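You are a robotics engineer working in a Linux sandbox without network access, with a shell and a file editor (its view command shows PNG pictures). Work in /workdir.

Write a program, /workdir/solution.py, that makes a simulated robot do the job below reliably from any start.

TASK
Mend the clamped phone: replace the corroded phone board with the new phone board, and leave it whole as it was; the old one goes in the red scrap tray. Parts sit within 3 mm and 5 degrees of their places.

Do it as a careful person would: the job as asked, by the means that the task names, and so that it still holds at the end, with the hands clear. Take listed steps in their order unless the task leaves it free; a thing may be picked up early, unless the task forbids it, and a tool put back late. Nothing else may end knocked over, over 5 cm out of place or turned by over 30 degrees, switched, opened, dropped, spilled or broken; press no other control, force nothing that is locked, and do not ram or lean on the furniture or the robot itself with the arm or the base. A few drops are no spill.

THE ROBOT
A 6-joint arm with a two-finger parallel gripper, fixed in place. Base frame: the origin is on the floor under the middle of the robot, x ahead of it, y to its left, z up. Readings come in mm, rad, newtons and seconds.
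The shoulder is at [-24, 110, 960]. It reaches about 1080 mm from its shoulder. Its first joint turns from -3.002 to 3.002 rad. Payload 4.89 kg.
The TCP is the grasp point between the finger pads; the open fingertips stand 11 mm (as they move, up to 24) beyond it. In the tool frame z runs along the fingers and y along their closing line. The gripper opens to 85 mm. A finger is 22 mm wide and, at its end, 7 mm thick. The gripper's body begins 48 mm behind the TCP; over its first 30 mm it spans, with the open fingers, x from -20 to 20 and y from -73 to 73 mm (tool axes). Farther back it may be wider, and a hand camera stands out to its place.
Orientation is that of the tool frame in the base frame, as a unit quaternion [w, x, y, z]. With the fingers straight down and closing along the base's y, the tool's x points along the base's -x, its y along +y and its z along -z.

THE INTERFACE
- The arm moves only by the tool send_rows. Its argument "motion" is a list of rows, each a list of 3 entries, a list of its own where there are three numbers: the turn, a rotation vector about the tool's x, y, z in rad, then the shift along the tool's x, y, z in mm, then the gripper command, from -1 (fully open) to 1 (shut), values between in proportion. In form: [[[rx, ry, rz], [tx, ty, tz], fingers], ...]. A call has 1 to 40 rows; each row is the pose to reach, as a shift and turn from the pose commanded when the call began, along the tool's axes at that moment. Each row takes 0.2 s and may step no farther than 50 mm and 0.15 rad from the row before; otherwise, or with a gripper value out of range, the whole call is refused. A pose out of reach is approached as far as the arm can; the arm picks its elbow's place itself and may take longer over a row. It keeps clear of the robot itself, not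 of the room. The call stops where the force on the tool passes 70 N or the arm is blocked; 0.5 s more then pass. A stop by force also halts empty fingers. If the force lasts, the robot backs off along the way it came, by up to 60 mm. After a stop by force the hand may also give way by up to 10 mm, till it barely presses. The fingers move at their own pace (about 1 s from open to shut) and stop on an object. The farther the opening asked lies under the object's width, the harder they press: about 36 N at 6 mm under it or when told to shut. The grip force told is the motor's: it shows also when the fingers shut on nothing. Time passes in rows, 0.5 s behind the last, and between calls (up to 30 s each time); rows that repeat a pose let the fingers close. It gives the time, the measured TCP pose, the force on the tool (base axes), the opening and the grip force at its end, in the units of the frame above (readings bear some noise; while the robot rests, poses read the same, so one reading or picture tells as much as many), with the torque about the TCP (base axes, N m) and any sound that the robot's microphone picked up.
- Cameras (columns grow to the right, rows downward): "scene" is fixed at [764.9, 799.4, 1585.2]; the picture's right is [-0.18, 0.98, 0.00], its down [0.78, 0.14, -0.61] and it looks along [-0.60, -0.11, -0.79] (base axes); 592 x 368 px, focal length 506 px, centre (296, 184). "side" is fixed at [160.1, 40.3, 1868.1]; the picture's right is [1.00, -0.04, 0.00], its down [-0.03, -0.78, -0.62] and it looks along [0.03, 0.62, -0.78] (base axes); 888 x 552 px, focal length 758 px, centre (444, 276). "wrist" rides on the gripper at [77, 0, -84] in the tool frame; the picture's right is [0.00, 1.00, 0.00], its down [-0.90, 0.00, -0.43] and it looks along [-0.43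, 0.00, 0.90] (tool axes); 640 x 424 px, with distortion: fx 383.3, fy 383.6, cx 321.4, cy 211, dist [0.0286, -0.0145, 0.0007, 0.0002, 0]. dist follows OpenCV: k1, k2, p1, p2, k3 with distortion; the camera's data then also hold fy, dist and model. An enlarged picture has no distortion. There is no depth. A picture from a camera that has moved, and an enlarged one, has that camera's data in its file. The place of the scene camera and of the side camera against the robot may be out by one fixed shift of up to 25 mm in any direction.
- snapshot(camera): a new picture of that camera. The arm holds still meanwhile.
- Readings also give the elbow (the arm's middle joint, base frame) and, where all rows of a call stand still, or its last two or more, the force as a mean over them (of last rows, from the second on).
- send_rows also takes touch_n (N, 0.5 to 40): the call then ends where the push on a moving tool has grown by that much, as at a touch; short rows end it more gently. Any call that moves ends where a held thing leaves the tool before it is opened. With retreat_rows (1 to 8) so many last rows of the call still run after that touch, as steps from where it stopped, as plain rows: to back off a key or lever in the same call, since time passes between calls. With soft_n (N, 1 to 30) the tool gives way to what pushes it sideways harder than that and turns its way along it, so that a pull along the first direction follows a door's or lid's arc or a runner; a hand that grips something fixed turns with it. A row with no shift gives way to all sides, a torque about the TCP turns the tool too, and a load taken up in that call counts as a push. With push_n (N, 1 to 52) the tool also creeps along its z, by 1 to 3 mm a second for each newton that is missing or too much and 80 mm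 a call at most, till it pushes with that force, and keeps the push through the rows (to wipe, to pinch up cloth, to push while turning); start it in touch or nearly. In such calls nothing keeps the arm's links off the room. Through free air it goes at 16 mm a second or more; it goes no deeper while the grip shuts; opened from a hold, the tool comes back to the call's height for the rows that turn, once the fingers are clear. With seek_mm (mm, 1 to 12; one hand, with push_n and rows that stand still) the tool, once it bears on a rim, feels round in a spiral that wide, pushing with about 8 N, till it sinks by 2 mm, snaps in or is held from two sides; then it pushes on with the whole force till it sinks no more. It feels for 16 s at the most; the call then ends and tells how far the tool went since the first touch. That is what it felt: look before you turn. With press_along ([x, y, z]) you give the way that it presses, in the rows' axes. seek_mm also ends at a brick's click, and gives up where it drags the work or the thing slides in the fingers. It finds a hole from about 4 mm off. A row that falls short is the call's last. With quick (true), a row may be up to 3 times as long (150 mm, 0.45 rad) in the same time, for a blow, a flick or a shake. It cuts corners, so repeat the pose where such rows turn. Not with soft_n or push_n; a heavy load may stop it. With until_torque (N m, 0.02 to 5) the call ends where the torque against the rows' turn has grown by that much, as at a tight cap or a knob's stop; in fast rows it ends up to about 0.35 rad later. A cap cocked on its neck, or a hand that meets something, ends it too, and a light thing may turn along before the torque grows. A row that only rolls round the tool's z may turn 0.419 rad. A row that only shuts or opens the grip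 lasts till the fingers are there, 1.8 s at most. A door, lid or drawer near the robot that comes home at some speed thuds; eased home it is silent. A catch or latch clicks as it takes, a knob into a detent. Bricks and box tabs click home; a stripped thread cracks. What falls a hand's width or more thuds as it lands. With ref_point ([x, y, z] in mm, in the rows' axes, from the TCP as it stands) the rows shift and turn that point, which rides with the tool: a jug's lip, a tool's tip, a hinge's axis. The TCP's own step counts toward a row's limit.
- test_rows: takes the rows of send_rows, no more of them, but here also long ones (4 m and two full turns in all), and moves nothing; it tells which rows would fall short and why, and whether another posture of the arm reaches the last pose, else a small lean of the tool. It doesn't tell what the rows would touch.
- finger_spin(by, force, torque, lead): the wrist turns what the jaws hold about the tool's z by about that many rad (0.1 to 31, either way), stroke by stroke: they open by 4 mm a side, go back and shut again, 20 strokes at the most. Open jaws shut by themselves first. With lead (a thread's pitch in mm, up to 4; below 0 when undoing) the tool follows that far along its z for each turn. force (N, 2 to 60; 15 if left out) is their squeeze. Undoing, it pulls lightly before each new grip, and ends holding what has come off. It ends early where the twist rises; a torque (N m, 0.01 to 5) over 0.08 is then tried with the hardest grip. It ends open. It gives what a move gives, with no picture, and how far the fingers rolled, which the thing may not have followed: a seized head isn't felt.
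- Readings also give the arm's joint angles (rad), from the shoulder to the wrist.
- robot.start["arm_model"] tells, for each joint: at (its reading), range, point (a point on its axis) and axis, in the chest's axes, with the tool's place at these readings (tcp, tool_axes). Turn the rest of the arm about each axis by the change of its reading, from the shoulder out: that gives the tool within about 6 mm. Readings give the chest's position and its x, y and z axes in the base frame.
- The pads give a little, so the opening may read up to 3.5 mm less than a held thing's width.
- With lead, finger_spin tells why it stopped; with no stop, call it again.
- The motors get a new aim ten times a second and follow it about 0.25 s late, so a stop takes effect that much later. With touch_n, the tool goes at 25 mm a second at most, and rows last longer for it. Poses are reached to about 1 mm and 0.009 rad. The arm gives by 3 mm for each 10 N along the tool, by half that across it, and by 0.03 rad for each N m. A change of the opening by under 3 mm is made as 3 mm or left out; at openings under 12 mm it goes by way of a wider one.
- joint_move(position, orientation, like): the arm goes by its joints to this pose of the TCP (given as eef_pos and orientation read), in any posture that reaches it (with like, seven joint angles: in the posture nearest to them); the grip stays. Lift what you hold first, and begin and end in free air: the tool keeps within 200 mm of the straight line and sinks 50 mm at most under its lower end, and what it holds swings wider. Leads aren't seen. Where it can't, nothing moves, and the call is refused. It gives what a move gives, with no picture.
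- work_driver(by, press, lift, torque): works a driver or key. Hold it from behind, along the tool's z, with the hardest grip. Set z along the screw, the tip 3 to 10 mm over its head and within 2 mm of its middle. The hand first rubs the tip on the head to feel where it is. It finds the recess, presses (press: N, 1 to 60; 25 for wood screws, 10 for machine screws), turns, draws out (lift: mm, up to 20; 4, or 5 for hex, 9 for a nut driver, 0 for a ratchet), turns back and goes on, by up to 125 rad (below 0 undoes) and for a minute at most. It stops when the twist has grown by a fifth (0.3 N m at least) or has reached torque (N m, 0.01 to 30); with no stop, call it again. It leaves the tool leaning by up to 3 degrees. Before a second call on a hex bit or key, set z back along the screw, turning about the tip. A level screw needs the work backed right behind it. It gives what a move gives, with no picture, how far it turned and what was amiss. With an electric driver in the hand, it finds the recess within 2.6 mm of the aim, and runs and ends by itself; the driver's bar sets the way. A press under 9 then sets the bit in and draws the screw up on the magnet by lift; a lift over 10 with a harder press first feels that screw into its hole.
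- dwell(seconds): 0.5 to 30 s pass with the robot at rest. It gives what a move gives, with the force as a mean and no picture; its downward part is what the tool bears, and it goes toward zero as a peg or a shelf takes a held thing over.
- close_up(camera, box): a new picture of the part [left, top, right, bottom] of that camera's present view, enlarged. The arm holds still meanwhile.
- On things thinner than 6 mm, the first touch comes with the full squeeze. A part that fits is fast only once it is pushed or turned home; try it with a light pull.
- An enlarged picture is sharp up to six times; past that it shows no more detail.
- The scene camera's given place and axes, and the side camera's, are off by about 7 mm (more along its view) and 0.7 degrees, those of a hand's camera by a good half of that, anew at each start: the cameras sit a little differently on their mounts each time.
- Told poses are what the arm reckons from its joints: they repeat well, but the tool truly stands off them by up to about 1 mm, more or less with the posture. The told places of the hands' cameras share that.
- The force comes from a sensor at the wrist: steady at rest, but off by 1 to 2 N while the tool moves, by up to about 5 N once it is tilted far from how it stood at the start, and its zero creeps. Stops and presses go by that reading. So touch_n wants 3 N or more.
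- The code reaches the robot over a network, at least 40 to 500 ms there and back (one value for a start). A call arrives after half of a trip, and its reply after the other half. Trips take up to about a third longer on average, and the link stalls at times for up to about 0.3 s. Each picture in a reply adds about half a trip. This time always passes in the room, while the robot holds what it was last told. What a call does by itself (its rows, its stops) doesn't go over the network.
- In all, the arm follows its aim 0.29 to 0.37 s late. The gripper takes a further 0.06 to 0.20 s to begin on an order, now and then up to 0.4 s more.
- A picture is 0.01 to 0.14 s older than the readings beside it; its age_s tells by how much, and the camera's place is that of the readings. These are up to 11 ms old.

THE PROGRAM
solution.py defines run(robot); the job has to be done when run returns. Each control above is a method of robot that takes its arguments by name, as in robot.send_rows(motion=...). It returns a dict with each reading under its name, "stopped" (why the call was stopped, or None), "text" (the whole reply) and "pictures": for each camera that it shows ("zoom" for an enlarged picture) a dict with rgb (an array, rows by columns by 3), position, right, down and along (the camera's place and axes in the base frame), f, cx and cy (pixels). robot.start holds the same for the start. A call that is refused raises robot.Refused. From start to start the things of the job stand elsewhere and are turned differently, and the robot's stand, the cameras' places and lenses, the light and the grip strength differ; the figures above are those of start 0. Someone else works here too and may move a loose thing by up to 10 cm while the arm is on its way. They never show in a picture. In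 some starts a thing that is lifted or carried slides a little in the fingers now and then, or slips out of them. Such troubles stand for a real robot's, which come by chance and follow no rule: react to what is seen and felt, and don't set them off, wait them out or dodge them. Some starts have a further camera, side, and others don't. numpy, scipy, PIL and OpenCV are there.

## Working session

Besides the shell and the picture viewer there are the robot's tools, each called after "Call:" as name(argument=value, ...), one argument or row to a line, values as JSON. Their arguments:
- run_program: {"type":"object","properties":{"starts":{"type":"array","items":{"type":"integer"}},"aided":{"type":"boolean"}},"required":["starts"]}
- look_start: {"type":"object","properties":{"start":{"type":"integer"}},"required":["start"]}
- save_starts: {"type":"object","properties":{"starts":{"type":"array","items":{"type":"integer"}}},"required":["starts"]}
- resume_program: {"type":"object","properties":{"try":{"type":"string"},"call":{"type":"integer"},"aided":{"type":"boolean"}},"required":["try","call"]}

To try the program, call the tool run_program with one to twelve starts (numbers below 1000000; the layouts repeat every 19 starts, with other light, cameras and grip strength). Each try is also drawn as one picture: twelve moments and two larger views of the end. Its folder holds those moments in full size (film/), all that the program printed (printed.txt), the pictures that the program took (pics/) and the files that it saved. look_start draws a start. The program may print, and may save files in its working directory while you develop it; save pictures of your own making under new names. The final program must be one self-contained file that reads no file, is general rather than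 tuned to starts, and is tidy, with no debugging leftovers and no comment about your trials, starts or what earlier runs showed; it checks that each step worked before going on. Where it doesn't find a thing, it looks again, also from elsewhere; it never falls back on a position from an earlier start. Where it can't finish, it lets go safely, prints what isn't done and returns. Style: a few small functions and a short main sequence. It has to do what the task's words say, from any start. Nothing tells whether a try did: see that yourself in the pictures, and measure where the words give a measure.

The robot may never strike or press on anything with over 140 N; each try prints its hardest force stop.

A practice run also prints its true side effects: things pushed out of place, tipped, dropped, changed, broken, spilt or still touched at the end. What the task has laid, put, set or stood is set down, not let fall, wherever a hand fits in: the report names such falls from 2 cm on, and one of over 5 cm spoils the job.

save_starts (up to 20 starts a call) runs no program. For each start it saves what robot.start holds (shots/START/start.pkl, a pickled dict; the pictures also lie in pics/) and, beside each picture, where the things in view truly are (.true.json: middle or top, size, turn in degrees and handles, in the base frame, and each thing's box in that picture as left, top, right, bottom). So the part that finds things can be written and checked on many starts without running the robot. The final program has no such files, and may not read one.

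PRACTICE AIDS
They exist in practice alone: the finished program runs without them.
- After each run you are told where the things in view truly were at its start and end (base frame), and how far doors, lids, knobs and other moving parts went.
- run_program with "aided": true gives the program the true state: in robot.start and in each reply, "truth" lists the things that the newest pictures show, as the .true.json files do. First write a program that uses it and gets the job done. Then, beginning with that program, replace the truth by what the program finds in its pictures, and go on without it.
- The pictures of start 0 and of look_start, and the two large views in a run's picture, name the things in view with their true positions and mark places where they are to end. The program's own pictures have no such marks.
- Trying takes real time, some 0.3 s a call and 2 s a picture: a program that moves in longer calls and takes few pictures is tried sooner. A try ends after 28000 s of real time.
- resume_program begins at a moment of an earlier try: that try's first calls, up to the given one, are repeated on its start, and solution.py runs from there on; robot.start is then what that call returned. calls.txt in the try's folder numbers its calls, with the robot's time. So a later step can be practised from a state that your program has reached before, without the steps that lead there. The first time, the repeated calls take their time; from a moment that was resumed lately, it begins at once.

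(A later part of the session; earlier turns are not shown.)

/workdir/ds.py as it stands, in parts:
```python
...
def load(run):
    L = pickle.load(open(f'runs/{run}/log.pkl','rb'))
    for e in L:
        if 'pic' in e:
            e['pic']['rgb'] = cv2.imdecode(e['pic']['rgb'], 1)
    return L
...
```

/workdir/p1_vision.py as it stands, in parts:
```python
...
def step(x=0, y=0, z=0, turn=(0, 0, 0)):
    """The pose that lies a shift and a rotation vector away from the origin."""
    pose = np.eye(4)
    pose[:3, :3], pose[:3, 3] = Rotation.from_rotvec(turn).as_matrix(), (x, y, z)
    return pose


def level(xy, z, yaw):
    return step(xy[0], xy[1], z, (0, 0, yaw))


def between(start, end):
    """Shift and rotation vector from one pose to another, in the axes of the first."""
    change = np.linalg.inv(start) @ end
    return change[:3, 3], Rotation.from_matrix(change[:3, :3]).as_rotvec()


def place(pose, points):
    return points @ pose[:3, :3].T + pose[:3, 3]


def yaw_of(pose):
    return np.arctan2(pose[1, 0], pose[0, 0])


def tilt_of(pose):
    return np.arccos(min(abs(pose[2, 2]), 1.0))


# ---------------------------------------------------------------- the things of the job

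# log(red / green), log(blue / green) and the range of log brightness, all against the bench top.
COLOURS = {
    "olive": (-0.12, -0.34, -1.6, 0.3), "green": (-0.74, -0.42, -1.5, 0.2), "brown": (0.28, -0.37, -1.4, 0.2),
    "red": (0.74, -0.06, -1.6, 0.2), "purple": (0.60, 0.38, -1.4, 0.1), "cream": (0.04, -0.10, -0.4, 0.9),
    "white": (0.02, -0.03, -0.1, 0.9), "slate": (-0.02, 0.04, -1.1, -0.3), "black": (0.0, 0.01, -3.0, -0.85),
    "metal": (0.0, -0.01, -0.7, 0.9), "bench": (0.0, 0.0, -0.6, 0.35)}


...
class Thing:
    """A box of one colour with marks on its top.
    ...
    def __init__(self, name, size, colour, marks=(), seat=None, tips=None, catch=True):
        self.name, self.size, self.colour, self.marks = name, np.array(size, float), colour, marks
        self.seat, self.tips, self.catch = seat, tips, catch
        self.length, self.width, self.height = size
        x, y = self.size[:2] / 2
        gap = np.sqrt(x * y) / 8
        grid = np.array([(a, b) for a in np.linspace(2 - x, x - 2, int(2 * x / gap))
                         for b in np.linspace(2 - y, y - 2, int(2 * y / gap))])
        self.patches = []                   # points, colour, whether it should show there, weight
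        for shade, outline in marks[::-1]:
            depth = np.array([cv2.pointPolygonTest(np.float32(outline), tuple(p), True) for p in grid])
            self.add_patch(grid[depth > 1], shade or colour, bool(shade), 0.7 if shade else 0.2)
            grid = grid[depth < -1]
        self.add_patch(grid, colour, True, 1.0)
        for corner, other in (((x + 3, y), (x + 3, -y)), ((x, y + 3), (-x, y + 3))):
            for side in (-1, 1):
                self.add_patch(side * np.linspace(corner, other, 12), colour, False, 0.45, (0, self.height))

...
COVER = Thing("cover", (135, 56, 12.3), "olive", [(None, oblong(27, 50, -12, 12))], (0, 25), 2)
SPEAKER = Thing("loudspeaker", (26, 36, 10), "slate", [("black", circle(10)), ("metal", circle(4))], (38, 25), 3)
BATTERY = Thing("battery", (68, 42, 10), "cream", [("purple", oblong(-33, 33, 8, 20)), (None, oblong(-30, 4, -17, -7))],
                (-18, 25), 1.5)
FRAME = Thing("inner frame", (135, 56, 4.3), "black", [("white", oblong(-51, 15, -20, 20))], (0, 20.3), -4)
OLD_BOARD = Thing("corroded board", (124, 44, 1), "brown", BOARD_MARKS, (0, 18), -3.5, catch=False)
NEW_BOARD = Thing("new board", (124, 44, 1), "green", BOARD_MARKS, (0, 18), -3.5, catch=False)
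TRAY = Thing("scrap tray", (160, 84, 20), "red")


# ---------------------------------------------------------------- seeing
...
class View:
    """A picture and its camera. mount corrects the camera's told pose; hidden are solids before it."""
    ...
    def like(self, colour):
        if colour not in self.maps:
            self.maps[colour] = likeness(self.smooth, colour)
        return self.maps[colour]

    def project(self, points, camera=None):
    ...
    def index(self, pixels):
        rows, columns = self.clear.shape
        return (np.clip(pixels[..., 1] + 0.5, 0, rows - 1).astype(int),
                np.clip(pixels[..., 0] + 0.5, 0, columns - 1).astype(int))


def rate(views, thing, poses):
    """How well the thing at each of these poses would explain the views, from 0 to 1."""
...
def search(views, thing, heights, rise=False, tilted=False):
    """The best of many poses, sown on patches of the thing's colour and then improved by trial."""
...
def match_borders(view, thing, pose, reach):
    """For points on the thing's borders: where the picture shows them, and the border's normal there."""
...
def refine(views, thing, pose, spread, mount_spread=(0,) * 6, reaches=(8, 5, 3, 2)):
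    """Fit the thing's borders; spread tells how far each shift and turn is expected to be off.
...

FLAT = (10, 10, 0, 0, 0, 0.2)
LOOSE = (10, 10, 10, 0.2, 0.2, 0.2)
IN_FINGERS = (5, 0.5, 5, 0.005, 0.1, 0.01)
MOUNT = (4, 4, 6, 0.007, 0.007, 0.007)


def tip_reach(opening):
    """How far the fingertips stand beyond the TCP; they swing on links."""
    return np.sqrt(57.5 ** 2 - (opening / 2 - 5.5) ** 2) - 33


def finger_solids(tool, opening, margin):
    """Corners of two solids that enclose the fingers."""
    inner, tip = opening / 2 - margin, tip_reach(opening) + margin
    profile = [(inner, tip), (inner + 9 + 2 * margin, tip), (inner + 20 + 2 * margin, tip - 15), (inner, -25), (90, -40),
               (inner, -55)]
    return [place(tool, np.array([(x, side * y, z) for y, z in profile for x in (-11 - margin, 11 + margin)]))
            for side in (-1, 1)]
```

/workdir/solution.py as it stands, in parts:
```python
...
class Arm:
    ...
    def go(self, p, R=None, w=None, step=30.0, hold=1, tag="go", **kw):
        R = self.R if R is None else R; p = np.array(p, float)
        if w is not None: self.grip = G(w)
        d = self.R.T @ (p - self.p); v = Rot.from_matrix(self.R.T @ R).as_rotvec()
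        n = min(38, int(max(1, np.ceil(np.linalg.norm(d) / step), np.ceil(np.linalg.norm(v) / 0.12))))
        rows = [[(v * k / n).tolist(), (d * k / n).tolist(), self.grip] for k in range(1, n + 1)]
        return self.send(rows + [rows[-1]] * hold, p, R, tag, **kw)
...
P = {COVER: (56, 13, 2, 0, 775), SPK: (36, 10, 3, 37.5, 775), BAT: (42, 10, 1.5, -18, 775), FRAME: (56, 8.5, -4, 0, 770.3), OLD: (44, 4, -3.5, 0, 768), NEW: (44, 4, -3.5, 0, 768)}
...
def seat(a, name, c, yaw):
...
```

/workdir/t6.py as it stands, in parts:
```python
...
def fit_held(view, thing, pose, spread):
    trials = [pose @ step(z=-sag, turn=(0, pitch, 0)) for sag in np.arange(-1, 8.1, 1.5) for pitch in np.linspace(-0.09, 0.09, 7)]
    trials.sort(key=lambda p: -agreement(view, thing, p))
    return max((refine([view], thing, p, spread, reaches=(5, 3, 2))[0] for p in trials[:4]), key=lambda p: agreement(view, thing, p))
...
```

```bash
cd /workdir; python3 - <<'E'
s=open('p1_vision.py').read()
s=s.replace('''IN_FINGERS = (5, 0.5, 5, 0.005, 0.1, 0.01)
''','')
s=s.replace('''FLAT = (10, 10, 0, 0, 0, 0.2)
''','''FLAT = (10, 10, 0, 0, 0, 0.2)
LEVEL = (10, 10, 10, 0, 0, 0.2)
''')
s=s.replace('''def tip_reach(opening):''','''def fit_held(view, thing, pose):
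    """The pose of a thing in the fingers, which may have sagged and tipped from the given one."""

    def agreement(trial):
        points, pixels, normals = match_borders(view, thing, trial, 3)
        return np.exp(-((view.project(place(trial, points)) - pixels) * normals).sum(1) ** 2).sum()

    tip = 0.05 * (thing.length / 135) ** 2
    trials = sorted((pose @ step(z=-sag, turn=(0, pitch, 0)) for sag in np.arange(-1.5, 8, 1.5)
                     for pitch in np.linspace(-2 * tip, 2 * tip, 7)), key=agreement)
    return max((refine([view], thing, trial, (0.5, 1, 3, 0.005, tip, 0.005), reaches=(5, 3, 2))[0]
                for trial in trials[-4:]), key=agreement)


def elbow_room(views, points):
    """For a grid of points on the bench, the distance in grid steps to anything but bare bench."""
    seen, bare = np.zeros(points.shape[:2], bool), np.ones(points.shape[:2], bool)
    for view in views:
        relief = cv2.morphologyEx(np.log(view.smooth.mean(2) + 0.05), cv2.MORPH_GRADIENT, np.ones((5, 5)))
        at = view.index(view.project(points))
        clear = view.clear[at] > 0
        seen, bare = seen | clear, bare & (~clear | ((view.like("bench") > 0.2) & (relief < 0.12))[at])
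    return cv2.distanceTransform(np.pad(np.uint8(seen & bare), 1), cv2.DIST_L2, 5)[1:-1, 1:-1]


def tip_reach(opening):''')
s=s.replace('''def tilt_of(pose):
    return np.arccos(min(abs(pose[2, 2]), 1.0))
''','''def tilt_of(pose):
    return np.arccos(min(abs(pose[2, 2]), 1.0))


def facing(pose, yaw):
    """The pose, turned end for end if that brings it nearer to a heading."""
    return pose if np.cos(yaw_of(pose) - yaw) >= 0 else pose @ step(turn=(0, 0, np.pi))


def near(pose, other, distance, angle):
    shift, turn = between(pose, other)
    return np.linalg.norm(shift) < distance and np.linalg.norm(turn) < angle
''')
s=s.replace('''        self.length, self.width, self.height = size
''','''        self.length, self.width, self.height = size
        self.corners = (np.array(list(np.ndindex(2, 2, 2))) - (0.5, 0.5, 0)) * size
''')
open('p1_vision.py','w').write(s)
E
cat > p2_job.py <<'E'


# ---------------------------------------------------------------- the hand

OPEN = 85                   # the gripper's full opening
HIGH = 1060                 # a height of the TCP that clears all that stands on a bench


class Setback(Exception):
    """A step did not work, but may be tried again."""


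class Stuck(Exception):
    """The job can't be finished."""


class Hand:
    """The gripper and its camera. aim is the pose last commanded, from which new rows count."""

    def __init__(self, robot):
        self.robot, self.reading = robot, robot.start
        self.aim, self.opening, self.mount = self.pose, OPEN, np.eye(4)
        self.load, self.snapped = None, False

    @property
    def pose(self):
        return step(*self.reading["eef_pos"], Rotation.from_quat(np.roll(self.reading["orientation"], -1)).as_rotvec())

    @property
    def width(self):
        return self.reading["gripper_width"]

    def move(self, goal, pace=30, rest=2, **options):
        """Go straight to a pose, pace mm a row. Tells whether the hand was stopped on its way."""
        shift, turn = between(self.aim, goal)
        count = int(np.clip(np.ceil(max(np.linalg.norm(shift) / pace, np.linalg.norm(turn) / 0.12)), 1, 40 - rest))
        rows = [[(turn * share).tolist(), (shift * share).tolist(), 1 - 2 * self.opening / OPEN]
                for share in np.minimum(np.arange(1, count + rest + 1) / count, 1)]
        self.reading = self.robot.send_rows(motion=rows, **options)
        stopped = self.reading["stopped"] or ""
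        if "row's line" in stopped:
            share = between(self.aim, self.pose)[0] @ shift / max(shift @ shift, 1e-6)
            goal = self.aim @ step(*shift * share, turn * np.clip(share, 0, 1))
        shift, turn = between(goal, self.pose)
        share = 1 if "measured one" in stopped or "push_n" in options or np.linalg.norm(shift) > 2.5 else 0.25
        self.aim = goal @ step(*shift * share, turn * share)
        self.snapped |= "snap" in self.reading["text"]
        if self.load and ("left the tool" in stopped or abs(self.width - self.load.width) > 4):
            raise Setback(f"the {self.load.name} slipped from the fingers")
        return bool(stopped)

    def rise_to(self, z, **options):
        return self.move(step(z=z - self.aim[2, 3]) @ self.aim, **options)

    def travel(self, goal):
        """Go to a pose; a way from or to high above the bench runs up there, within the arm's reach."""
        if abs(goal[2, 3] - self.aim[2, 3]) > 100:
            top = max(goal[2, 3], self.aim[2, 3])
            for pose in (self.aim, goal):
                if pose[2, 3] < top:
                    self.move(raised(pose, top), rest=0)
        if self.move(goal) and not near(self.pose, goal, 30, 0.2):
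            raise Setback("the hand did not get to its place")

    def fingers(self, opening):
        self.opening = opening
        self.move(self.aim, rest=1)

    def press_home(self):
        """Feel the load into its seat and push till its catch takes; then ease off."""
        self.move(self.aim, rest=3, push_n=30, seek_mm=4)
        if not self.reading["stopped"]:
            self.move(self.aim, push_n=2)

    def look(self, hidden=()):
        picture = self.robot.snapshot(camera="wrist")["pictures"]["wrist"]
        return View(picture, self.mount, hidden)

    def look_from(self, goal, margin=2):
        self.travel(goal)
        return self.look(finger_solids(self.pose, self.width, margin))


def raised(pose, z, reach=800):
    """The pose at another height, drawn in toward the robot if it would be out of reach there."""
    pose = pose.copy()
    pose[:3, 3] = *pose[:2, 3] * min(1, reach / np.hypot(*pose[:2, 3])), z
    return pose


# ---------------------------------------------------------------- finding things

DOWN = step(turn=(0, np.pi, 0))             # the tool over a level thing, the camera toward the thing's -x
LOOK = 90                                   # height of the TCP above the bench for a close look


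def best_fit(views, thing, heights, least, **freedom):
    pose = search(views, thing, heights, **freedom)
    return pose if pose is not None and rate(views, thing, pose[None])[0] > least else None


def glimpse_phone(hand):
    """Rough poses of the phone's cover, seen from high up: where a fixed camera shows it, then all round."""
    heights, start = np.arange(700, 860, 10), np.arctan2(*hand.aim[1::-1, 3])
    hints = (best_fit([View(picture)], COVER, heights, 0.25, rise=True)
             for camera, picture in hand.robot.start["pictures"].items() if camera != "wrist")
    bearings = [np.arctan2(*hint[1::-1, 3]) for hint in hints if hint is not None]
    hand.rise_to(max(HIGH, hand.aim[2, 3]))
    for bearing in bearings + [start + swing for swing in (0, -0.5, 0.5, -1, -1.5)]:
        view = hand.look_from(level((0, 0), HIGH, bearing) @ step(550) @ DOWN, 5)
        cover = best_fit([view], COVER, heights, 0.25, rise=True)
        if cover is not None:
            yield facing(cover, bearing)


def find_phone(hand):
    """The pose of the cover on the phone. The camera's mount is measured on it, and its height is felt."""
    for rough in glimpse_phone(hand):
        views = [hand.look_from(rough @ step(z=125) @ DOWN, 5)]
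        cover = best_fit(views, COVER, [rough[2, 3]], 0.3, rise=True)
        if cover is None:
            continue
        over = facing(cover, yaw_of(rough))
        hand.opening = 15
        hand.move(over @ step(-20, 0, 65) @ DOWN)
        touched = hand.move(over @ step(-20, 0, 10) @ DOWN, pace=2, touch_n=3)
        cover[2, 3] = over[2, 3] = hand.pose[2, 3] - tip_reach(hand.width) - COVER.height
        hand.rise_to(over[2, 3] + 75)
        hand.fingers(OPEN)
        views += [hand.look_from(over @ step(x, 0, z, (0, 0, turn)) @ DOWN, 5)
                  for x, z, turn in ((0, 80, 1.4), (0, 65, 0), (0, 80, -1.4), (-40, 65, 0), (-60, 150, 0))]
        cover, mount = refine(views, COVER, cover, FLAT, MOUNT, (32, 24, 16, 8, 4, 2, 2))
        if touched and min(rate([view], COVER, cover[None])[0] for view in views) > 0.3:
            hand.mount = mount
            return cover
    raise Stuck("the phone was not found")


class Bench:
    """The place of work: where the phone is clamped, and where each thing was last seen."""

    def __init__(self, hand):
        cover = find_phone(hand)
        self.hand, self.seen, self.phone = hand, {}, cover @ step(z=-COVER.seat[1])
        self.top, self.yaw = self.phone[2, 3], yaw_of(facing(cover, np.arctan2(*cover[1::-1, 3])))
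        self.down = DOWN if np.cos(self.yaw - yaw_of(cover)) > 0 else step(turn=(np.pi, 0, 0))
        for part in (*LAYERS, OLD_BOARD):
            self.seen[part] = self.phone @ step(part.seat[0], 0, part.seat[1])

    def overlook(self, pose, x=0, y=0):
        """A view from high up of the bench about a place."""
        return self.hand.look_from(raised(level(pose[:2, 3], 0, self.yaw) @ step(x - 30, y), HIGH) @ DOWN)

    def guesses(self, thing):
        """Where the thing was last seen, then where it shows from high up, ever farther round."""
        if thing in self.seen:
            yield self.seen[thing]
        centre = self.seen.get(thing, self.phone @ step(-150))
        for x, y in ((0, 0), (0, -150), (-150, 0), (150, 0), (0, 150), (0, -300), (-200, -250), (0, 0)):
            views = [self.overlook(centre, x + shift, y) for shift in (-80, 20)]
            pose = best_fit(views, thing, self.top + np.arange(0, 30, 3), 0.15, rise=True)
            if pose is not None:
                yield pose

    def inspect(self, thing, guess):
        """The thing's pose as two close views of a place show it, or None."""
        over = facing(level(guess[:2, 3], self.top + LOOK, yaw_of(guess)), self.yaw) @ DOWN
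        views = [self.hand.look_from(over @ step(back)) for back in (50, -5)]
        heights = np.r_[self.top + np.arange(0, 40, 4), [guess[2, 3]] * 5]
        poses = [search(views, thing, heights, rise=True, tilted=tilted) for tilted in (False, True)]
        if poses[0] is None:
            return None
        poses = [refine(views, thing, pose, LOOSE)[0] for pose in poses]
        poses += [facing(pose, yaw_of(self.phone)) for pose in poses]
        scores = rate(views, thing, np.array(poses)) * (1, 0.95, 1.03, 0.98)
        pose = poses[scores.argmax()]
        if tilt_of(pose) < max(0.03, 2.5 / thing.length):
            pose = refine(views, thing, level(pose[:2, 3], pose[2, 3], yaw_of(pose)), LEVEL, reaches=(3, 2))[0]
        return pose if scores.max() > 0.2 else None

    def locate(self, thing):
        """Find a thing and measure its pose from right above it."""
        for guess in self.guesses(thing):
            for _ in range(3):
                pose = self.inspect(thing, guess)
                if pose is None:
                    break
                if np.linalg.norm((pose - guess)[:2, 3]) < 20 and abs(np.sin(yaw_of(pose) - yaw_of(guess))) < 0.3:
                    self.seen[thing] = pose
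                    return pose
                guess = pose
        raise Stuck(f"the {thing.name} was not found")

    def free_spot(self, part, distance):
        """A pose for the part on bare bench, with room for the fingers, about so far from the phone."""
        x, y = np.meshgrid(np.arange(-300, 201, 4.0), np.arange(-400, 401, 4.0), indexing="ij")
        points = place(self.phone, np.stack([x, y, 0 * x], -1))
        room = 4 * elbow_room([self.overlook(self.phone, shift) for shift in (-120, 0)], points)
        room = cv2.erode(room, np.ones((part.length // 4 | 1, (part.width + 24) // 4 | 1), np.uint8), borderValue=0)
        room[np.hypot(points[..., 0], points[..., 1]) > 870] = 0
        best = np.argmax(np.where(room > 8, 4 * np.minimum(room, 30) - abs(np.hypot(x, y) - distance), -np.inf))
        if room.flat[best] <= 8:
            raise Setback(f"no room was found for the {part.name}")
        return self.phone @ step(x.flat[best], y.flat[best])


# ---------------------------------------------------------------- handling things

CARRY = 45                                  # height of a carried part's underside above the bench


class Grasp:
    """A part taken in the fingers. hold is its pose in the tool frame."""

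    def __init__(self, bench, part, pose):
        self.bench, self.hand, self.part = bench, bench.hand, part
        hand, opening = bench.hand, part.width + 12
        swing = tip_reach(part.width) - tip_reach(opening)
        on_bench = pose[2, 3] + part.tips < bench.top + 1
        grip = pose @ step(z=part.tips + tip_reach(part.width)) @ bench.down
        hand.opening = opening
        hand.move(grip @ step(z=-30))
        if hand.move(grip @ step(z=(swing + 2) * on_bench), pace=3, touch_n=4):
            hand.move(hand.aim @ step(z=0.4 - swing))
        if between(hand.pose, grip)[0][2] > part.height - part.tips - 2:
            raise Setback(f"the fingers met something beside the {part.name}")
        hand.fingers(0)
        if abs(hand.width - part.width) > 2:
            hand.fingers(opening)
            raise Setback(f"the fingers missed the {part.name}")
        hand.load, depth = part, between(hand.pose, pose)[0]
        self.hold = self.first_hold = step(depth[0], 0, depth[2]) @ bench.down
        hand.move(hand.aim @ step(z=-14), pace=2.5, rest=0)
        hand.rise_to(hand.aim[2, 3] + max(0, bench.top + CARRY - place(self.pose, part.corners)[:, 2].min()))
        self.follow()

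    @property
    def pose(self):
        return self.hand.pose @ self.hold

    def follow(self):
        """See how the part lies in the fingers now."""
        pose = fit_held(self.hand.look(), self.part, self.hand.pose @ self.first_hold)
        self.hold = np.linalg.inv(self.hand.pose) @ pose

    def move(self, goal, **options):
        return self.hand.move(goal @ np.linalg.inv(self.hold), **options)

    def carry(self, goal):
        """Bring the part over a pose, low above the bench but higher where it meets something."""
        for extra in (0, 10, 20):
            z = self.bench.top + CARRY + extra
            self.move(level(self.pose[:2, 3], z, yaw_of(self.pose)), rest=0)
            stopped = self.move(step(z=z - goal[2, 3]) @ goal, touch_n=6)
            self.follow()
            if not stopped:
                return
        raise Setback(f"something is in the way of the {self.part.name}")

    def lower(self, goal, force=3):
        """Lower the part onto a pose till it bears. Tells how far above the pose it stays."""
        if between(goal, self.pose)[0][2] > 18:
            self.move(goal @ step(z=14), pace=5, rest=0, touch_n=force)
        self.move(goal @ step(z=-6), pace=1.2, touch_n=force)
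        return between(goal, self.pose)[0][2]

    def set_down(self, goal):
        self.carry(goal)
        self.lower(goal)
        let_go(self.bench)


def let_go(bench, gap=4):
    """Set down whatever is in the fingers, open them a little, draw the hand up and open it wide."""
    hand, part = bench.hand, bench.hand.load
    hand.load = None
    if part:
        bench.seen[part] = level(hand.pose[:2, 3], bench.top, yaw_of(hand.pose @ bench.down))
        hand.fingers(min(hand.width + 2 * gap, OPEN))
    hand.rise_to(max(hand.aim[2, 3], bench.top + LOOK), rest=0)
    hand.opening = OPEN


def recover(bench):
    """After a setback, lower anything that is still held till it bears, and let go."""
    hand, part = bench.hand, bench.hand.load
    hand.load = None
    if part and hand.width > 5:
        hand.rise_to(bench.top + tip_reach(hand.width), pace=2.5, touch_n=3)
    hand.load = part
    let_go(bench)


# ---------------------------------------------------------------- the steps of the repair

def persist(bench, part, done, attempt):
    """Look at the part and make an attempt on it, till it is seen to be done."""
    for left in range(8, -1, -1):
        try:
            pose = bench.locate(part)
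            if done(pose):
                return pose
            if left:
                attempt(pose)
        except Setback as setback:
            print(f"Trying again: {setback}.")
            recover(bench)
    raise Stuck(f"the {part.name} would not go to its place")


def take_off(bench, part):
    """Lift a layer off the phone and lay it on the bench, the first layer farthest away."""
    spots = []

    def lies_flat(pose):
        return abs(pose[2, 3] - bench.top) < 2.5 and tilt_of(pose) < 0.05

    def attempt(pose):
        spot = spots.pop() if spots else None
        if spot is None:
            spots.append(bench.free_spot(part, 280 - 55 * LAYERS.index(part)))
        else:
            Grasp(bench, part, pose).set_down(spot)

    spots.append(bench.free_spot(part, 280 - 55 * LAYERS.index(part)))
    persist(bench, part, lies_flat, attempt)


def scrap(bench, board):
    """Put a board in the scrap tray, as low as the fingers fit in."""
    bench.locate(TRAY)

    def in_tray(pose):
        if np.linalg.norm((pose - bench.seen[TRAY])[:2, 3]) > 60:
            return False
        corners = place(np.linalg.inv(bench.locate(TRAY)) @ pose, board.corners)
        return np.all(abs(corners[:, :2]) < TRAY.size[:2] / 2) and corners[:, 2].max() < TRAY.height

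    def attempt(pose):
        grasp, goal = Grasp(bench, board, pose), facing(bench.seen[TRAY], bench.yaw)
        goal = level(goal[:2, 3], bench.top, yaw_of(facing(goal, yaw_of(bench.phone))))
        grasp.carry(goal)
        bench.hand.rise_to(bench.top + 12.5 + tip_reach(board.width), pace=3, touch_n=3)
        let_go(bench, 1.75)

    persist(bench, board, in_tray, attempt)


def insert(grasp, seat):
    """Work a held part into its seat, a little to one side or other at each try. Tells whether it went home."""
    hand, part = grasp.hand, grasp.part
    grasp.carry(seat)
    for x, y in ((0, 0), (0, 0), (0.8, 0), (-0.8, 0), (0, 0.8), (0, -0.8))[:3 if part.catch else None]:
        goal = seat @ step(x, y)
        grasp.move(goal @ step(z=14), pace=5, touch_n=4)
        gap = grasp.lower(goal)
        if part.catch and gap < 8:
            hand.press_home()
            if hand.snapped:
                return True
        elif not part.catch and gap < 7:
            grasp.lower(goal, force=8)
            grasp.follow()
            if near(grasp.pose, seat, 2, 0.025):
                return True
        hand.rise_to(hand.aim[2, 3] + seat[2, 3] + 14 - grasp.pose[2, 3], pace=3)
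        grasp.follow()
    return False


def put_in(bench, part, seat):
    """Fit a part into the phone. If it won't go, it is laid back and taken anew."""
    hand, rests = bench.hand, []
    hand.snapped = False

    def seated(pose):
        return near(pose, seat, 2.5, max(0.025, 2 / part.length)) and (hand.snapped or not part.catch)

    def attempt(pose):
        if tilt_of(pose) < 0.01 and not near(pose, seat, 80, np.pi):
            rests.append(pose)
        grasp = Grasp(bench, part, pose)
        hand.snapped = False
        if insert(grasp, seat):
            let_go(bench)
        elif rests:
            grasp.set_down(rests[-1])
        else:
            raise Setback(f"the {part.name} did not go in")

    persist(bench, part, seated, attempt)


def run(robot):
    hand, bench = Hand(robot), None
    steps = [(f"take off the {part.name}", take_off, part) for part in LAYERS]
    steps += [(f"scrap the {OLD_BOARD.name}", scrap, OLD_BOARD)]
    steps += [(f"put in the {part.name}", put_in, part) for part in (NEW_BOARD, *LAYERS[::-1])]
    try:
        bench = Bench(hand)
        seats = {}
        while steps:
            _, action, part = steps[0]
            if action is put_in:
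                action(bench, part, seats[OLD_BOARD if part is NEW_BOARD else part])
            else:
                seats[part] = bench.locate(part)
                action(bench, part)
            steps.pop(0)
        print("The phone is mended, and the corroded board is in the scrap tray.")
    except (Stuck, Setback, robot.Refused) as trouble:
        print(f"Stopped: {trouble}. Not done: {', '.join(step[0] for step in steps)}.")
        if bench:
            recover(bench)
    hand.move(raised(hand.aim, HIGH))
E
python3 - <<'E'
s=open('/workdir/p1_vision.py').read()
s=s.replace('''TRAY = Thing("scrap tray", (160, 84, 20), "red")
''','''TRAY = Thing("scrap tray", (160, 84, 20), "red")
LAYERS = (COVER, SPEAKER, BATTERY, FRAME)   # from the outside in
''')
open('/workdir/p1_vision.py','w').write(s)
E
cat > devhook.py <<'E'


# ======== DEV HOOK
import pickle, builtins, sys, time, traceback
np.set_printoptions(precision=2, suppress=True, linewidth=220)
_log = open("log.txt", "w"); _LOG = []; _T = {}; _state = {}
_NAMES = {"cover": "ribbed phone cover", "loudspeaker": "loudspeaker module", "battery": "thick battery", "inner frame": "inner frame", "corroded board": "corroded phone board", "new board": "new phone board", "scrap tray": "red scrap tray"}
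_H = {"cover": 6.5, "loudspeaker": 5, "battery": 5, "inner frame": 4.2, "corroded board": 2, "new board": 2, "scrap tray": 10}
def L(*a): builtins.print(*a, file=_log, flush=True)
def print(*a): L("PRINT", *a); builtins.print(*a)
def _fmt(P): return "None" if P is None else f"{P[:3, 3]} ypr{np.degrees(Rotation.from_matrix(P[:3, :3]).as_euler('ZYX'))}"
def _truth(thing):
    t = _T.get(_NAMES[thing.name])
    return "" if not t else f" | true {np.array(t['centre']) - (0, 0, _H[thing.name])} y{t['yaw']} tilt{t.get('tilt')}"
def _callers(): return "/".join(f.name for f in traceback.extract_stack()[-7:-2] if not f.name.startswith(("_", "<")) and f.name not in ("move", "run", "persist"))[-40:]
class _Robot:
    def __init__(self, robot): self.robot, self.start, self.Refused, self.n, self.last = robot, robot.start, robot.Refused, 0, robot.start
    def send_rows(self, **k):
        self.n += 1; r = self.last = self.robot.send_rows(**k)
        heard = [l for l in r["text"].split("\n") if l.startswith("heard")]
        opts = {a: b for a, b in k.items() if a != "motion"}
        L(f"  {self.n:3d} t={r['t']:.1f} {_callers():40s} p={np.array(r['eef_pos'])} F={r['ft_force']} w={r['gripper_width']} {opts or ''} {(r['stopped'] or '')[:60]} {heard or ''}")
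        return r
    def snapshot(self, camera):
        self.n += 1; r = self.robot.snapshot(camera=camera)
        pic = dict(r["pictures"][camera]); pic["rgb"] = cv2.imencode(".png", pic["rgb"])[1]
        truth = r.get("truth") or []
        _LOG.append(dict(n=self.n, tag=_callers(), cam=camera, pic=pic, truth=truth, p=self.last["eef_pos"], q=self.last["orientation"], w=self.last["gripper_width"], t=self.last["t"]))
        for t in truth:
            if "centre" in t: _T[t["name"]] = t
        return r
def _wrap(owner, name, note):
    f = getattr(owner, name) if not isinstance(owner, dict) else owner[name]
    def _g(*a, **k):
        out = f(*a, **k); note(out, *a, **k); return out
    setattr(owner, name, _g) if not isinstance(owner, dict) else owner.__setitem__(name, _g)
_wrap(globals(), "rate", lambda out, views, thing, poses: len(poses) <= 4 and L("    rate", thing.name, len(views), out))
_wrap(globals(), "find_phone", lambda out, hand: (L("PHONE", _fmt(out), _truth(COVER), "mount", _fmt(hand.mount)), _LOG.append(dict(tag="phone", cover=out, mount=hand.mount))))
_wrap(Bench, "inspect", lambda out, b, thing, guess: (L("INSPECT", thing.name, _fmt(out), _truth(thing)), _LOG.append(dict(tag="inspect", name=thing.name, pose=out, guess=guess))))
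_wrap(Bench, "free_spot", lambda out, b, part, d: L("SPOT", part.name, between(b.phone, out)[0]))
_wrap(Grasp, "follow", lambda out, g: (L("FOLLOW", g.part.name, *[x * k for x, k in zip(between(g.first_hold, g.hold), (1, 57.3))], _fmt(g.pose), _truth(g.part)), _LOG.append(dict(tag="follow", name=g.part.name, first=g.first_hold, hold=g.hold))))
_wrap(Grasp, "lower", lambda out, g, goal, force=3: L("LOWER", g.part.name, force, *[x * k for x, k in zip(between(goal, g.pose), (1, 57.3))]))
_run = run
def run(robot):
    try: _run(_Robot(robot))
    except BaseException: L("CRASH", traceback.format_exc()); raise
    finally: pickle.dump(_LOG, open("log.pkl", "wb"))
E
cat > mk.sh <<'E'
#!/bin/sh
cd /workdir; cat p1_vision.py p2_job.py devhook.py $1 > solution.py; python3 -c "import ast;ast.parse(open('solution.py').read())"
E
chmod +x mk.sh; ./mk.sh
```

```text
(no output)
```

Call:
run_program(
  starts=[0,18],
  aided=true,
)

```text
start 0: the program ran to its end; ended at 1011 s after 512 calls; force stops 0; side effects: none; picture: runs/020_start0/film.png
truly, at the start (base frame, mm): new phone board middle [248.0, 646.0, 763.0], turned 33.0 degrees; inner frame middle [329.0, 842.0, 774.0], turned 45.0 degrees; ribbed phone cover middle [329.0, 842.0, 781.0], turned 45.0 degrees; red scrap tray top [78.0, 699.0, 754.0], turned 62.0 degrees
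truly, at the end (base frame, mm): new phone board middle [329.0, 842.0, 770.0], turned 45.0 degrees; inner frame middle [329.0, 842.0, 774.0], turned 45.0 degrees; ribbed phone cover middle [329.0, 842.0, 781.0], turned 45.0 degrees; corroded phone board middle [78.0, 699.0, 756.0], turned 62.0 degrees; red scrap tray top [78.0, 699.0, 754.0], turned 62.0 degrees; board rest middle [248.0, 646.0, 755.0], turned 33.0 degrees; red scrap tray middle [78.0, 699.0, 760.0], turned 62.0 degrees; phone leaflet middle [109.0, 1036.0, 883.0], turned 45.0 degrees
Trying again: the fingers met something beside the corroded board.
The phone is mended, and the corroded board is in the scrap tray.

start 18: the program ran to its end; ended at 801 s after 397 calls; force stops 0; side effects: none; picture: runs/020_start18/film.png
truly, at the start (base frame, mm): new phone board middle [486.0, 233.0, 763.0], turned -10.0 degrees; inner frame middle [678.0, 363.0, 774.0], turned 0.0 degrees; ribbed phone cover middle [678.0, 363.0, 781.0], turned 0.0 degrees; red scrap tray top [423.0, 452.0, 754.0], turned 14.0 degrees; red scrap tray middle [423.0, 452.0, 760.0], turned 14.0 degrees; phone leaflet middle [588.0, 653.0, 883.0], turned 4.0 degrees
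truly, at the end (base frame, mm): new phone board middle [678.0, 363.0, 770.0], turned 0.0 degrees; inner frame middle [678.0, 363.0, 774.0], turned 0.0 degrees; ribbed phone cover middle [678.0, 363.0, 781.0], turned 1.0 degrees; corroded phone board middle [423.0, 451.0, 756.0], turned 13.0 degrees; red scrap tray top [423.0, 452.0, 754.0], turned 14.0 degrees; phone leaflet middle [588.0, 653.0, 883.0], turned 4.0 degrees; board rest middle [486.0, 233.0, 755.0], turned -10.0 degrees; tall cell comb middle [953.0, 318.0, 762.0], turned 90.0 degrees; red scrap tray middle [423.0, 452.0, 760.0], turned 14.0 degrees; flat cell comb middle [953.0, 448.0, 754.0], turned 90.0 degrees
Trying again: the corroded board slipped from the fingers.
The phone is mended, and the corroded board is in the scrap tray.
```

```bash
cd /workdir; grep -v "^  " runs/020_start0/log.txt | cut -c1-210
```

```text
PHONE [328.97 843.3  775.53] ypr[44.99  0.    0.  ]  | true [329.  842.  774.5] y45.0 tilt0 mount [-0.27  5.58  4.92] ypr[0.01 0.06 0.24]
INSPECT cover [328.91 843.27 775.41] ypr[44.97  0.    0.  ]  | true [329.  842.  774.5] y45.0 tilt0
SPOT cover [ -36. -276.    0.]
INSPECT cover [328.88 843.32 775.32] ypr[44.99  0.    0.  ]  | true [329.  842.  774.5] y45.0 tilt0
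FOLLOW cover [ 0.2   0.23 -0.25] [-0.    0.19 -0.17] [329.24 843.82 795.66] ypr[44.96 -0.04  0.27]  | true [329.  843.  795.5] y45.0 tilt0
FOLLOW cover [ 0.24  0.06 -0.36] [-0.    0.18 -0.17] [497.96 622.05 795.86] ypr[44.97  0.12 -0.15]  | true [497.  621.  795.5] y45.0 tilt0
LOWER cover 3 [-0.56 -0.3  -0.47] [-0.15  0.12 -0.03]
INSPECT cover [498.21 622.19 750.98] ypr[45.01  0.    0.  ]  | true [498.  621.  749.5] y45.0 tilt0
INSPECT loudspeaker [356.24 870.3  774.52] ypr[44.93  0.    0.  ]  | true [356. 869. 775.] y45.0 tilt0
SPOT loudspeaker [-136. -180.    0.]
INSPECT loudspeaker [355.98 870.13 775.2 ] ypr[44.88  0.    0.  ]  | true [356. 869. 775.] y45.0 tilt0
FOLLOW loudspeaker [ 0.2   0.31 -0.73] [ 0.01  0.01 -0.02] [355.9  870.69 794.97] ypr[45.16  0.09 -0.2 ]  | true [356. 869. 795.] y45.0 tilt0
FOLLOW loudspeaker [ 0.59  0.49 -1.32] [ 0.01 -0.13 -0.02] [360.5  619.92 794.88] ypr[45.16 -0.15 -0.24]  | true [360. 618. 796.] y45.0 tilt0
LOWER loudspeaker 3 [ 0.72 -0.2  -1.35] [-0.24 -0.15  0.16]
INSPECT loudspeaker [360.41 619.8  749.85] ypr[45.  0.  0.]  | true [360. 618. 750.] y45.0 tilt0
INSPECT battery [317.46 831.49 775.61] ypr[45.    3.51  0.95]  | true [316. 829. 775.] y45.0 tilt0
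SPOT battery [-112.  128.    0.]
INSPECT battery [316.73 830.72 774.71] ypr[44.97  0.    0.  ]  | true [316. 829. 775.] y45.0 tilt0
FOLLOW battery [-0.34  0.14  0.16] [0.01 0.17 0.02] [316.38 830.59 796.07] ypr[44.94  0.17  0.01]  | true [316. 829. 796.] y45.0 tilt0
FOLLOW battery [-0.04  0.15  0.2 ] [0.03 0.31 0.03] [159.49 854.91 795.41] ypr[44.95  0.31  0.03]  | true [159. 854. 795.] y45.0 tilt0
LOWER battery 3 [-0.63 -0.11 -0.52] [ 0.03  0.31 -0.04]
INSPECT battery [158.87 854.13 749.82] ypr[44.87  0.    0.  ]  | true [159. 853. 750.] y45.0 tilt0
INSPECT inner frame [329.2  843.42 770.24] ypr[44.97  0.    0.  ]  | true [329.  842.  769.8] y45.0 tilt0
SPOT inner frame [   0. -116.    0.]
INSPECT inner frame [329.46 843.61 770.41] ypr[44.97  0.    0.  ]  | true [329.  842.  769.8] y45.0 tilt0
FOLLOW inner frame [-0.65  0.21 -0.25] [0.   0.26 0.  ] [329.01 843.55 795.06] ypr[44.93  0.2  -0.15]  | true [329.  842.  794.8] y45.0 tilt0
FOLLOW inner frame [-0.32  0.43 -0.44] [0.   0.23 0.02] [411.15 761.8  795.47] ypr[44.94 -0.16  0.34]  | true [411.  760.  795.8] y45.0 tilt1
LOWER inner frame 3 [0.48 0.32 2.93] [-0.15  0.17 -0.05]
INSPECT inner frame [411.22 761.29 750.26] ypr[44.88  0.    0.  ]  | true [411.  760.  749.8] y45.0 tilt0
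INSPECT corroded board [329.14 843.23 768.86] ypr[44.99  0.    0.  ]  | true [329. 842. 768.] y45.0 tilt0
INSPECT scrap tray [ 78.22 700.15 750.58] ypr[-117.93    0.      0.  ]  | true [ 78. 699. 750.] y62.0 tilt0
INSPECT corroded board [329.13 843.21 768.78] ypr[44.98  0.    0.  ]  | true [329. 842. 768.] y45.0 tilt0
FOLLOW corroded board [-0.38  0.49 -0.09] [ 0.01  0.22 -0.06] [328.43 843.38 795.39] ypr[44.97  0.01 -0.08]  | true [328. 842. 795.] y45.0 tilt0
FOLLOW corroded board [-0.31 -0.07 -0.09] [ 0.02  0.2  -0.03] [ 79.09 700.35 796.  ] ypr[61.98  0.18  0.27]  | true [ 79. 699. 795.] y62.0 tilt0
INSPECT corroded board [ 78.3  700.29 754.92] ypr[61.9  0.   0. ]  | true [ 78. 699. 754.] y62.0 tilt0
INSPECT scrap tray [ 42.46 662.65 787.82] ypr[ 46.89 -42.8  -71.25]  | true [ 78. 699. 750.] y62.0 tilt0
INSPECT scrap tray [ 82.64 683.29 757.8 ] ypr[13.3  58.34 34.85]  | true [ 78. 699. 750.] y62.0 tilt0
INSPECT scrap tray [ 86.89 693.16 751.64] ypr[48.72 18.11 59.23]  | true [ 78. 699. 750.] y62.0 tilt0
INSPECT scrap tray [100.43 750.21 738.89] ypr[77.75 43.92 10.05]  | true [ 78. 699. 750.] y62.0 tilt0
INSPECT scrap tray [ 78.87 744.84 726.76] ypr[ 80.03  49.36 -62.51]  | true [ 78. 699. 750.] y62.0 tilt0
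INSPECT scrap tray [ 58.75 680.07 754.8 ] ypr[ 99.21  60.83 -62.75]  | true [ 78. 699. 750.] y62.0 tilt0
INSPECT scrap tray [100.69 745.49 749.56] ypr[79.13 46.11 12.74]  | true [ 78. 699. 750.] y62.0 tilt0
INSPECT scrap tray [ 68.59 708.46 748.45] ypr[ 95.82  59.4  -50.01]  | true [ 78. 699. 750.] y62.0 tilt0
INSPECT scrap tray [ 53.21 676.47 752.88] ypr[ 81.25  30.32 -62.51]  | true [ 78. 699. 750.] y62.0 tilt0
INSPECT scrap tray [100.46 748.95 740.85] ypr[76.75 42.61  9.24]  | true [ 78. 699. 750.] y62.0 tilt0
INSPECT scrap tray [ 53.43 716.3  711.62] ypr[ 93.8   58.01 -52.57]  | true [ 78. 699. 750.] y62.0 tilt0
INSPECT scrap tray [ 55.12 687.3  750.53] ypr[ 84.86  48.63 -63.45]  | true [ 78. 699. 750.] y62.0 tilt0
INSPECT scrap tray [ 99.14 737.75 756.9 ] ypr[78.21 45.55 12.17]  | true [ 78. 699. 750.] y62.0 tilt0
INSPECT scrap tray [ 78.34 700.07 750.65] ypr[-117.84    0.      0.  ]  | true [ 78. 699. 750.] y62.0 tilt0
INSPECT scrap tray [108.13 748.17 737.19] ypr[46.36 44.62 -7.34]  | true [ 78. 699. 750.] y62.0 tilt0
INSPECT scrap tray [101.17 745.99 750.84] ypr[79.62 46.82 13.55]  | true [ 78. 699. 750.] y62.0 tilt0
INSPECT scrap tray [ 69.58 713.43 740.92] ypr[112.77  67.89 -35.69]  | true [ 78. 699. 750.] y62.0 tilt0
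INSPECT scrap tray [ 55.97 709.44 731.79] ypr[-115.43   -3.6    62.07]  | true [ 78. 699. 750.] y62.0 tilt0
INSPECT scrap tray [117.52 734.46 741.52] ypr[111.36 -43.54  32.17]  | true [ 78. 699. 750.] y62.0 tilt0
INSPECT scrap tray [ 44.72 707.78 722.98] ypr[ 67.95   6.6  -55.76]  | true [ 78. 699. 750.] y62.0 tilt0
INSPECT scrap tray [113.64 718.88 720.79] ypr[46.54 39.88 62.14]  | true [ 78. 699. 750.] y62.0 tilt0
INSPECT scrap tray [ 98.19 734.38 759.34] ypr[77.59 42.57 11.5 ]  | true [ 78. 699. 750.] y62.0 tilt0
INSPECT scrap tray [ 59.65 691.59 758.59] ypr[ 97.26  54.72 -50.68]  | true [ 78. 699. 750.] y62.0 tilt0
INSPECT scrap tray [ 60.16 684.86 757.88] ypr[ 84.9   35.21 -59.7 ]  | true [ 78. 699. 750.] y62.0 tilt0
PRINT Trying again: the fingers met something beside the corroded board.
INSPECT corroded board [ 78.26 700.2  754.94] ypr[61.9  0.   0. ]  | true [ 78. 699. 754.] y62.0 tilt0
INSPECT scrap tray [ 72.11 729.55 738.17] ypr[ 86.32  47.77 -56.12]  | true [ 78. 699. 750.] y62.0 tilt0
INSPECT scrap tray [ 57.27 681.92 763.  ] ypr[ 90.    52.07 -59.76]  | true [ 78. 699. 750.] y62.0 tilt0
INSPECT scrap tray [ 69.36 719.93 743.26] ypr[101.34  62.78 -43.23]  | true [ 78. 699. 750.] y62.0 tilt0
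INSPECT scrap tray [ 78.16 700.07 750.51] ypr[-117.91    0.      0.  ]  | true [ 78. 699. 750.] y62.0 tilt0
INSPECT new board [247.92 647.25 761.43] ypr[32.78  0.    0.  ]  | true [248. 646. 761.] y33.0 tilt0
FOLLOW new board [-0.06  0.28 -0.1 ] [0.09 0.14 0.  ] [248.08 647.5  796.03] ypr[32.78 -0.12  0.13]  | true [248. 646. 796.] y33.0 tilt0
FOLLOW new board [-0.19  0.37  0.43] [ 0.1   0.44 -0.09] [328.61 843.59 795.36] ypr[44.94  0.49 -0.01]  | true [329. 843. 795.] y45.0 tilt0
LOWER new board 3 [-0.37  0.11  0.4 ] [ 0.13 -0.07 -0.05]
LOWER new board 8 [-0.48  0.04  0.1 ] [-0.1   0.28 -0.05]
FOLLOW new board [ 0.3   0.22 -0.07] [ 0.06 -0.05 -0.05] [329.23 843.16 768.46] ypr[44.98 -0.22 -0.14]  | true [329. 842. 768.] y45.0 tilt0
INSPECT new board [329.46 842.99 768.7 ] ypr[44.95  0.    0.  ]  | true [329. 842. 768.] y45.0 tilt0
INSPECT inner frame [411.15 761.26 750.53] ypr[44.87  0.    0.  ]  | true [411.  760.  749.8] y45.0 tilt0
FOLLOW inner frame [ 0.19  0.01 -0.21] [-0.    0.13  0.2 ] [410.78 760.99 794.92] ypr[44.76  0.13 -0.  ]  | true [410.  760.  794.8] y45.0 tilt0
FOLLOW inner frame [ 0.32  0.18 -0.43] [-0.    0.06  0.18] [329.36 843.71 795.2 ] ypr[44.74  0.06 -0.  ]  | true [329.  843.  794.8] y45.0 tilt0
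LOWER inner frame 3 [ 0.17 -0.05  1.16] [-0.    0.06 -0.23]
INSPECT inner frame [329.21 843.43 770.32] ypr[45.05  0.    0.  ]  | true [329.  842.  769.8] y45.0 tilt0
INSPECT battery [158.78 854.15 749.87] ypr[44.91  0.    0.  ]  | true [159. 853. 750.] y45.0 tilt0
FOLLOW battery [-0.25  0.19  0.34] [ 0.04  0.45 -0.08] [158.59 854.09 795.9 ] ypr[44.95  0.3   0.1 ]  | true [158. 853. 796.] y45.0 tilt0
FOLLOW battery [0.1  0.15 0.51] [ 0.02  0.25 -0.  ] [317.1  830.94 795.44] ypr[44.95  3.46  0.98]  | true [317. 830. 795.] y45.0 tilt3
LOWER battery 3 [-0.81  0.18  4.68] [ 0.09 -0.2  -0.05]
INSPECT battery [317.06 831.24 776.28] ypr[44.96  5.32 -0.33]  | true [316. 829. 775.] y45.0 tilt0
FOLLOW battery [ 0.82  0.43 -0.7 ] [ 0.07 -0.51  0.16] [317.89 832.78 797.5 ] ypr[45.1   4.55 -0.43]  | true [316. 831. 797.] y45.0 tilt0
FOLLOW battery [ 0.54  0.19 -0.  ] [0.07 0.19 0.14] [317.19 830.9  796.11] ypr[45.15  4.52  1.01]  | true [316. 829. 795.] y45.0 tilt2
LOWER battery 3 [ 0.26 -0.16  2.69] [-0.08  0.08 -0.27]
INSPECT battery [317.27 831.88 774.85] ypr[45.54  1.78  1.42]  | true [316. 829. 775.] y46.0 tilt0
FOLLOW battery [ 0.1   0.41 -0.33] [ 0.06 -0.28  0.03] [317.34 832.42 796.22] ypr[45.58  1.44  1.28]  | true [316. 830. 796.] y46.0 tilt0
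FOLLOW battery [-0.92  0.34  0.22] [-0.06 -1.41  0.05] [316.82 830.68 796.08] ypr[44.88  2.35  0.75]  | true [316. 829. 796.] y45.0 tilt2
LOWER battery 3 [-0.22  0.39  4.94] [-0.02  0.14 -0.07]
INSPECT battery [316.92 831.58 775.73] ypr[44.83  3.4   1.93]  | true [316. 829. 775.] y45.0 tilt0
INSPECT loudspeaker [360.69 620.05 749.29] ypr[45.06  0.    0.  ]  | true [360. 618. 750.] y45.0 tilt0
FOLLOW loudspeaker [0.48 0.06 0.41] [ 0.   -0.14  0.01] [360.92 620.79 796.4 ] ypr[44.93 -0.08  0.15]  | true [360. 619. 797.] y45.0 tilt0
FOLLOW loudspeaker [0.23 0.27 0.88] [-0.01 -0.21  0.02] [355.49 869.87 795.98] ypr[44.94 -0.14  0.14]  | true [355. 868. 796.] y45.0 tilt0
LOWER loudspeaker 3 [-0.21  0.46  1.76] [-0.28  0.03  0.02]
FOLLOW loudspeaker [0.19 0.07 0.18] [0.01 0.22 0.03] [356.75 870.2  786.18] ypr[45.72  0.35  1.18]  | true [356. 869. 787.] y46.0 tilt1
LOWER loudspeaker 3 [0.34 0.18 1.15] [ 0.19 -0.23  0.28]
INSPECT loudspeaker [355.77 869.92 774.96] ypr[44.89  0.    0.  ]  | true [356. 869. 775.] y45.0 tilt0
INSPECT cover [498.33 622.31 750.78] ypr[45.03  0.    0.  ]  | true [498.  621.  749.5] y45.0 tilt0
FOLLOW cover [ 0.23  0.13 -0.16] [-0.    0.02 -0.06] [498.02 622.04 795.72] ypr[44.96  0.12  0.04]  | true [498.  621.  795.5] y45.0 tilt0
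FOLLOW cover [ 0.13  0.42 -0.11] [-0.    0.12 -0.16] [328.42 843.24 795.06] ypr[44.97 -0.19 -0.13]  | true [328.  842.  794.5] y45.0 tilt0
LOWER cover 3 [ 0.06 -0.05  1.25] [-0.2  -0.04 -0.1 ]
FOLLOW cover [0.08 0.37 0.08] [-0.    0.2   0.03] [328.99 846.12 788.75] ypr[45.2   0.4  -0.17]  | true [329.  845.  788.5] y45.0 tilt0
LOWER cover 3 [0.23 0.39 3.03] [-0.03 -0.16  0.24]
INSPECT cover [328.97 843.31 775.41] ypr[45.  0.  0.]  | true [329.  842.  774.5] y45.0 tilt0
PRINT The phone is mended, and the corroded board is in the scrap tray.
```

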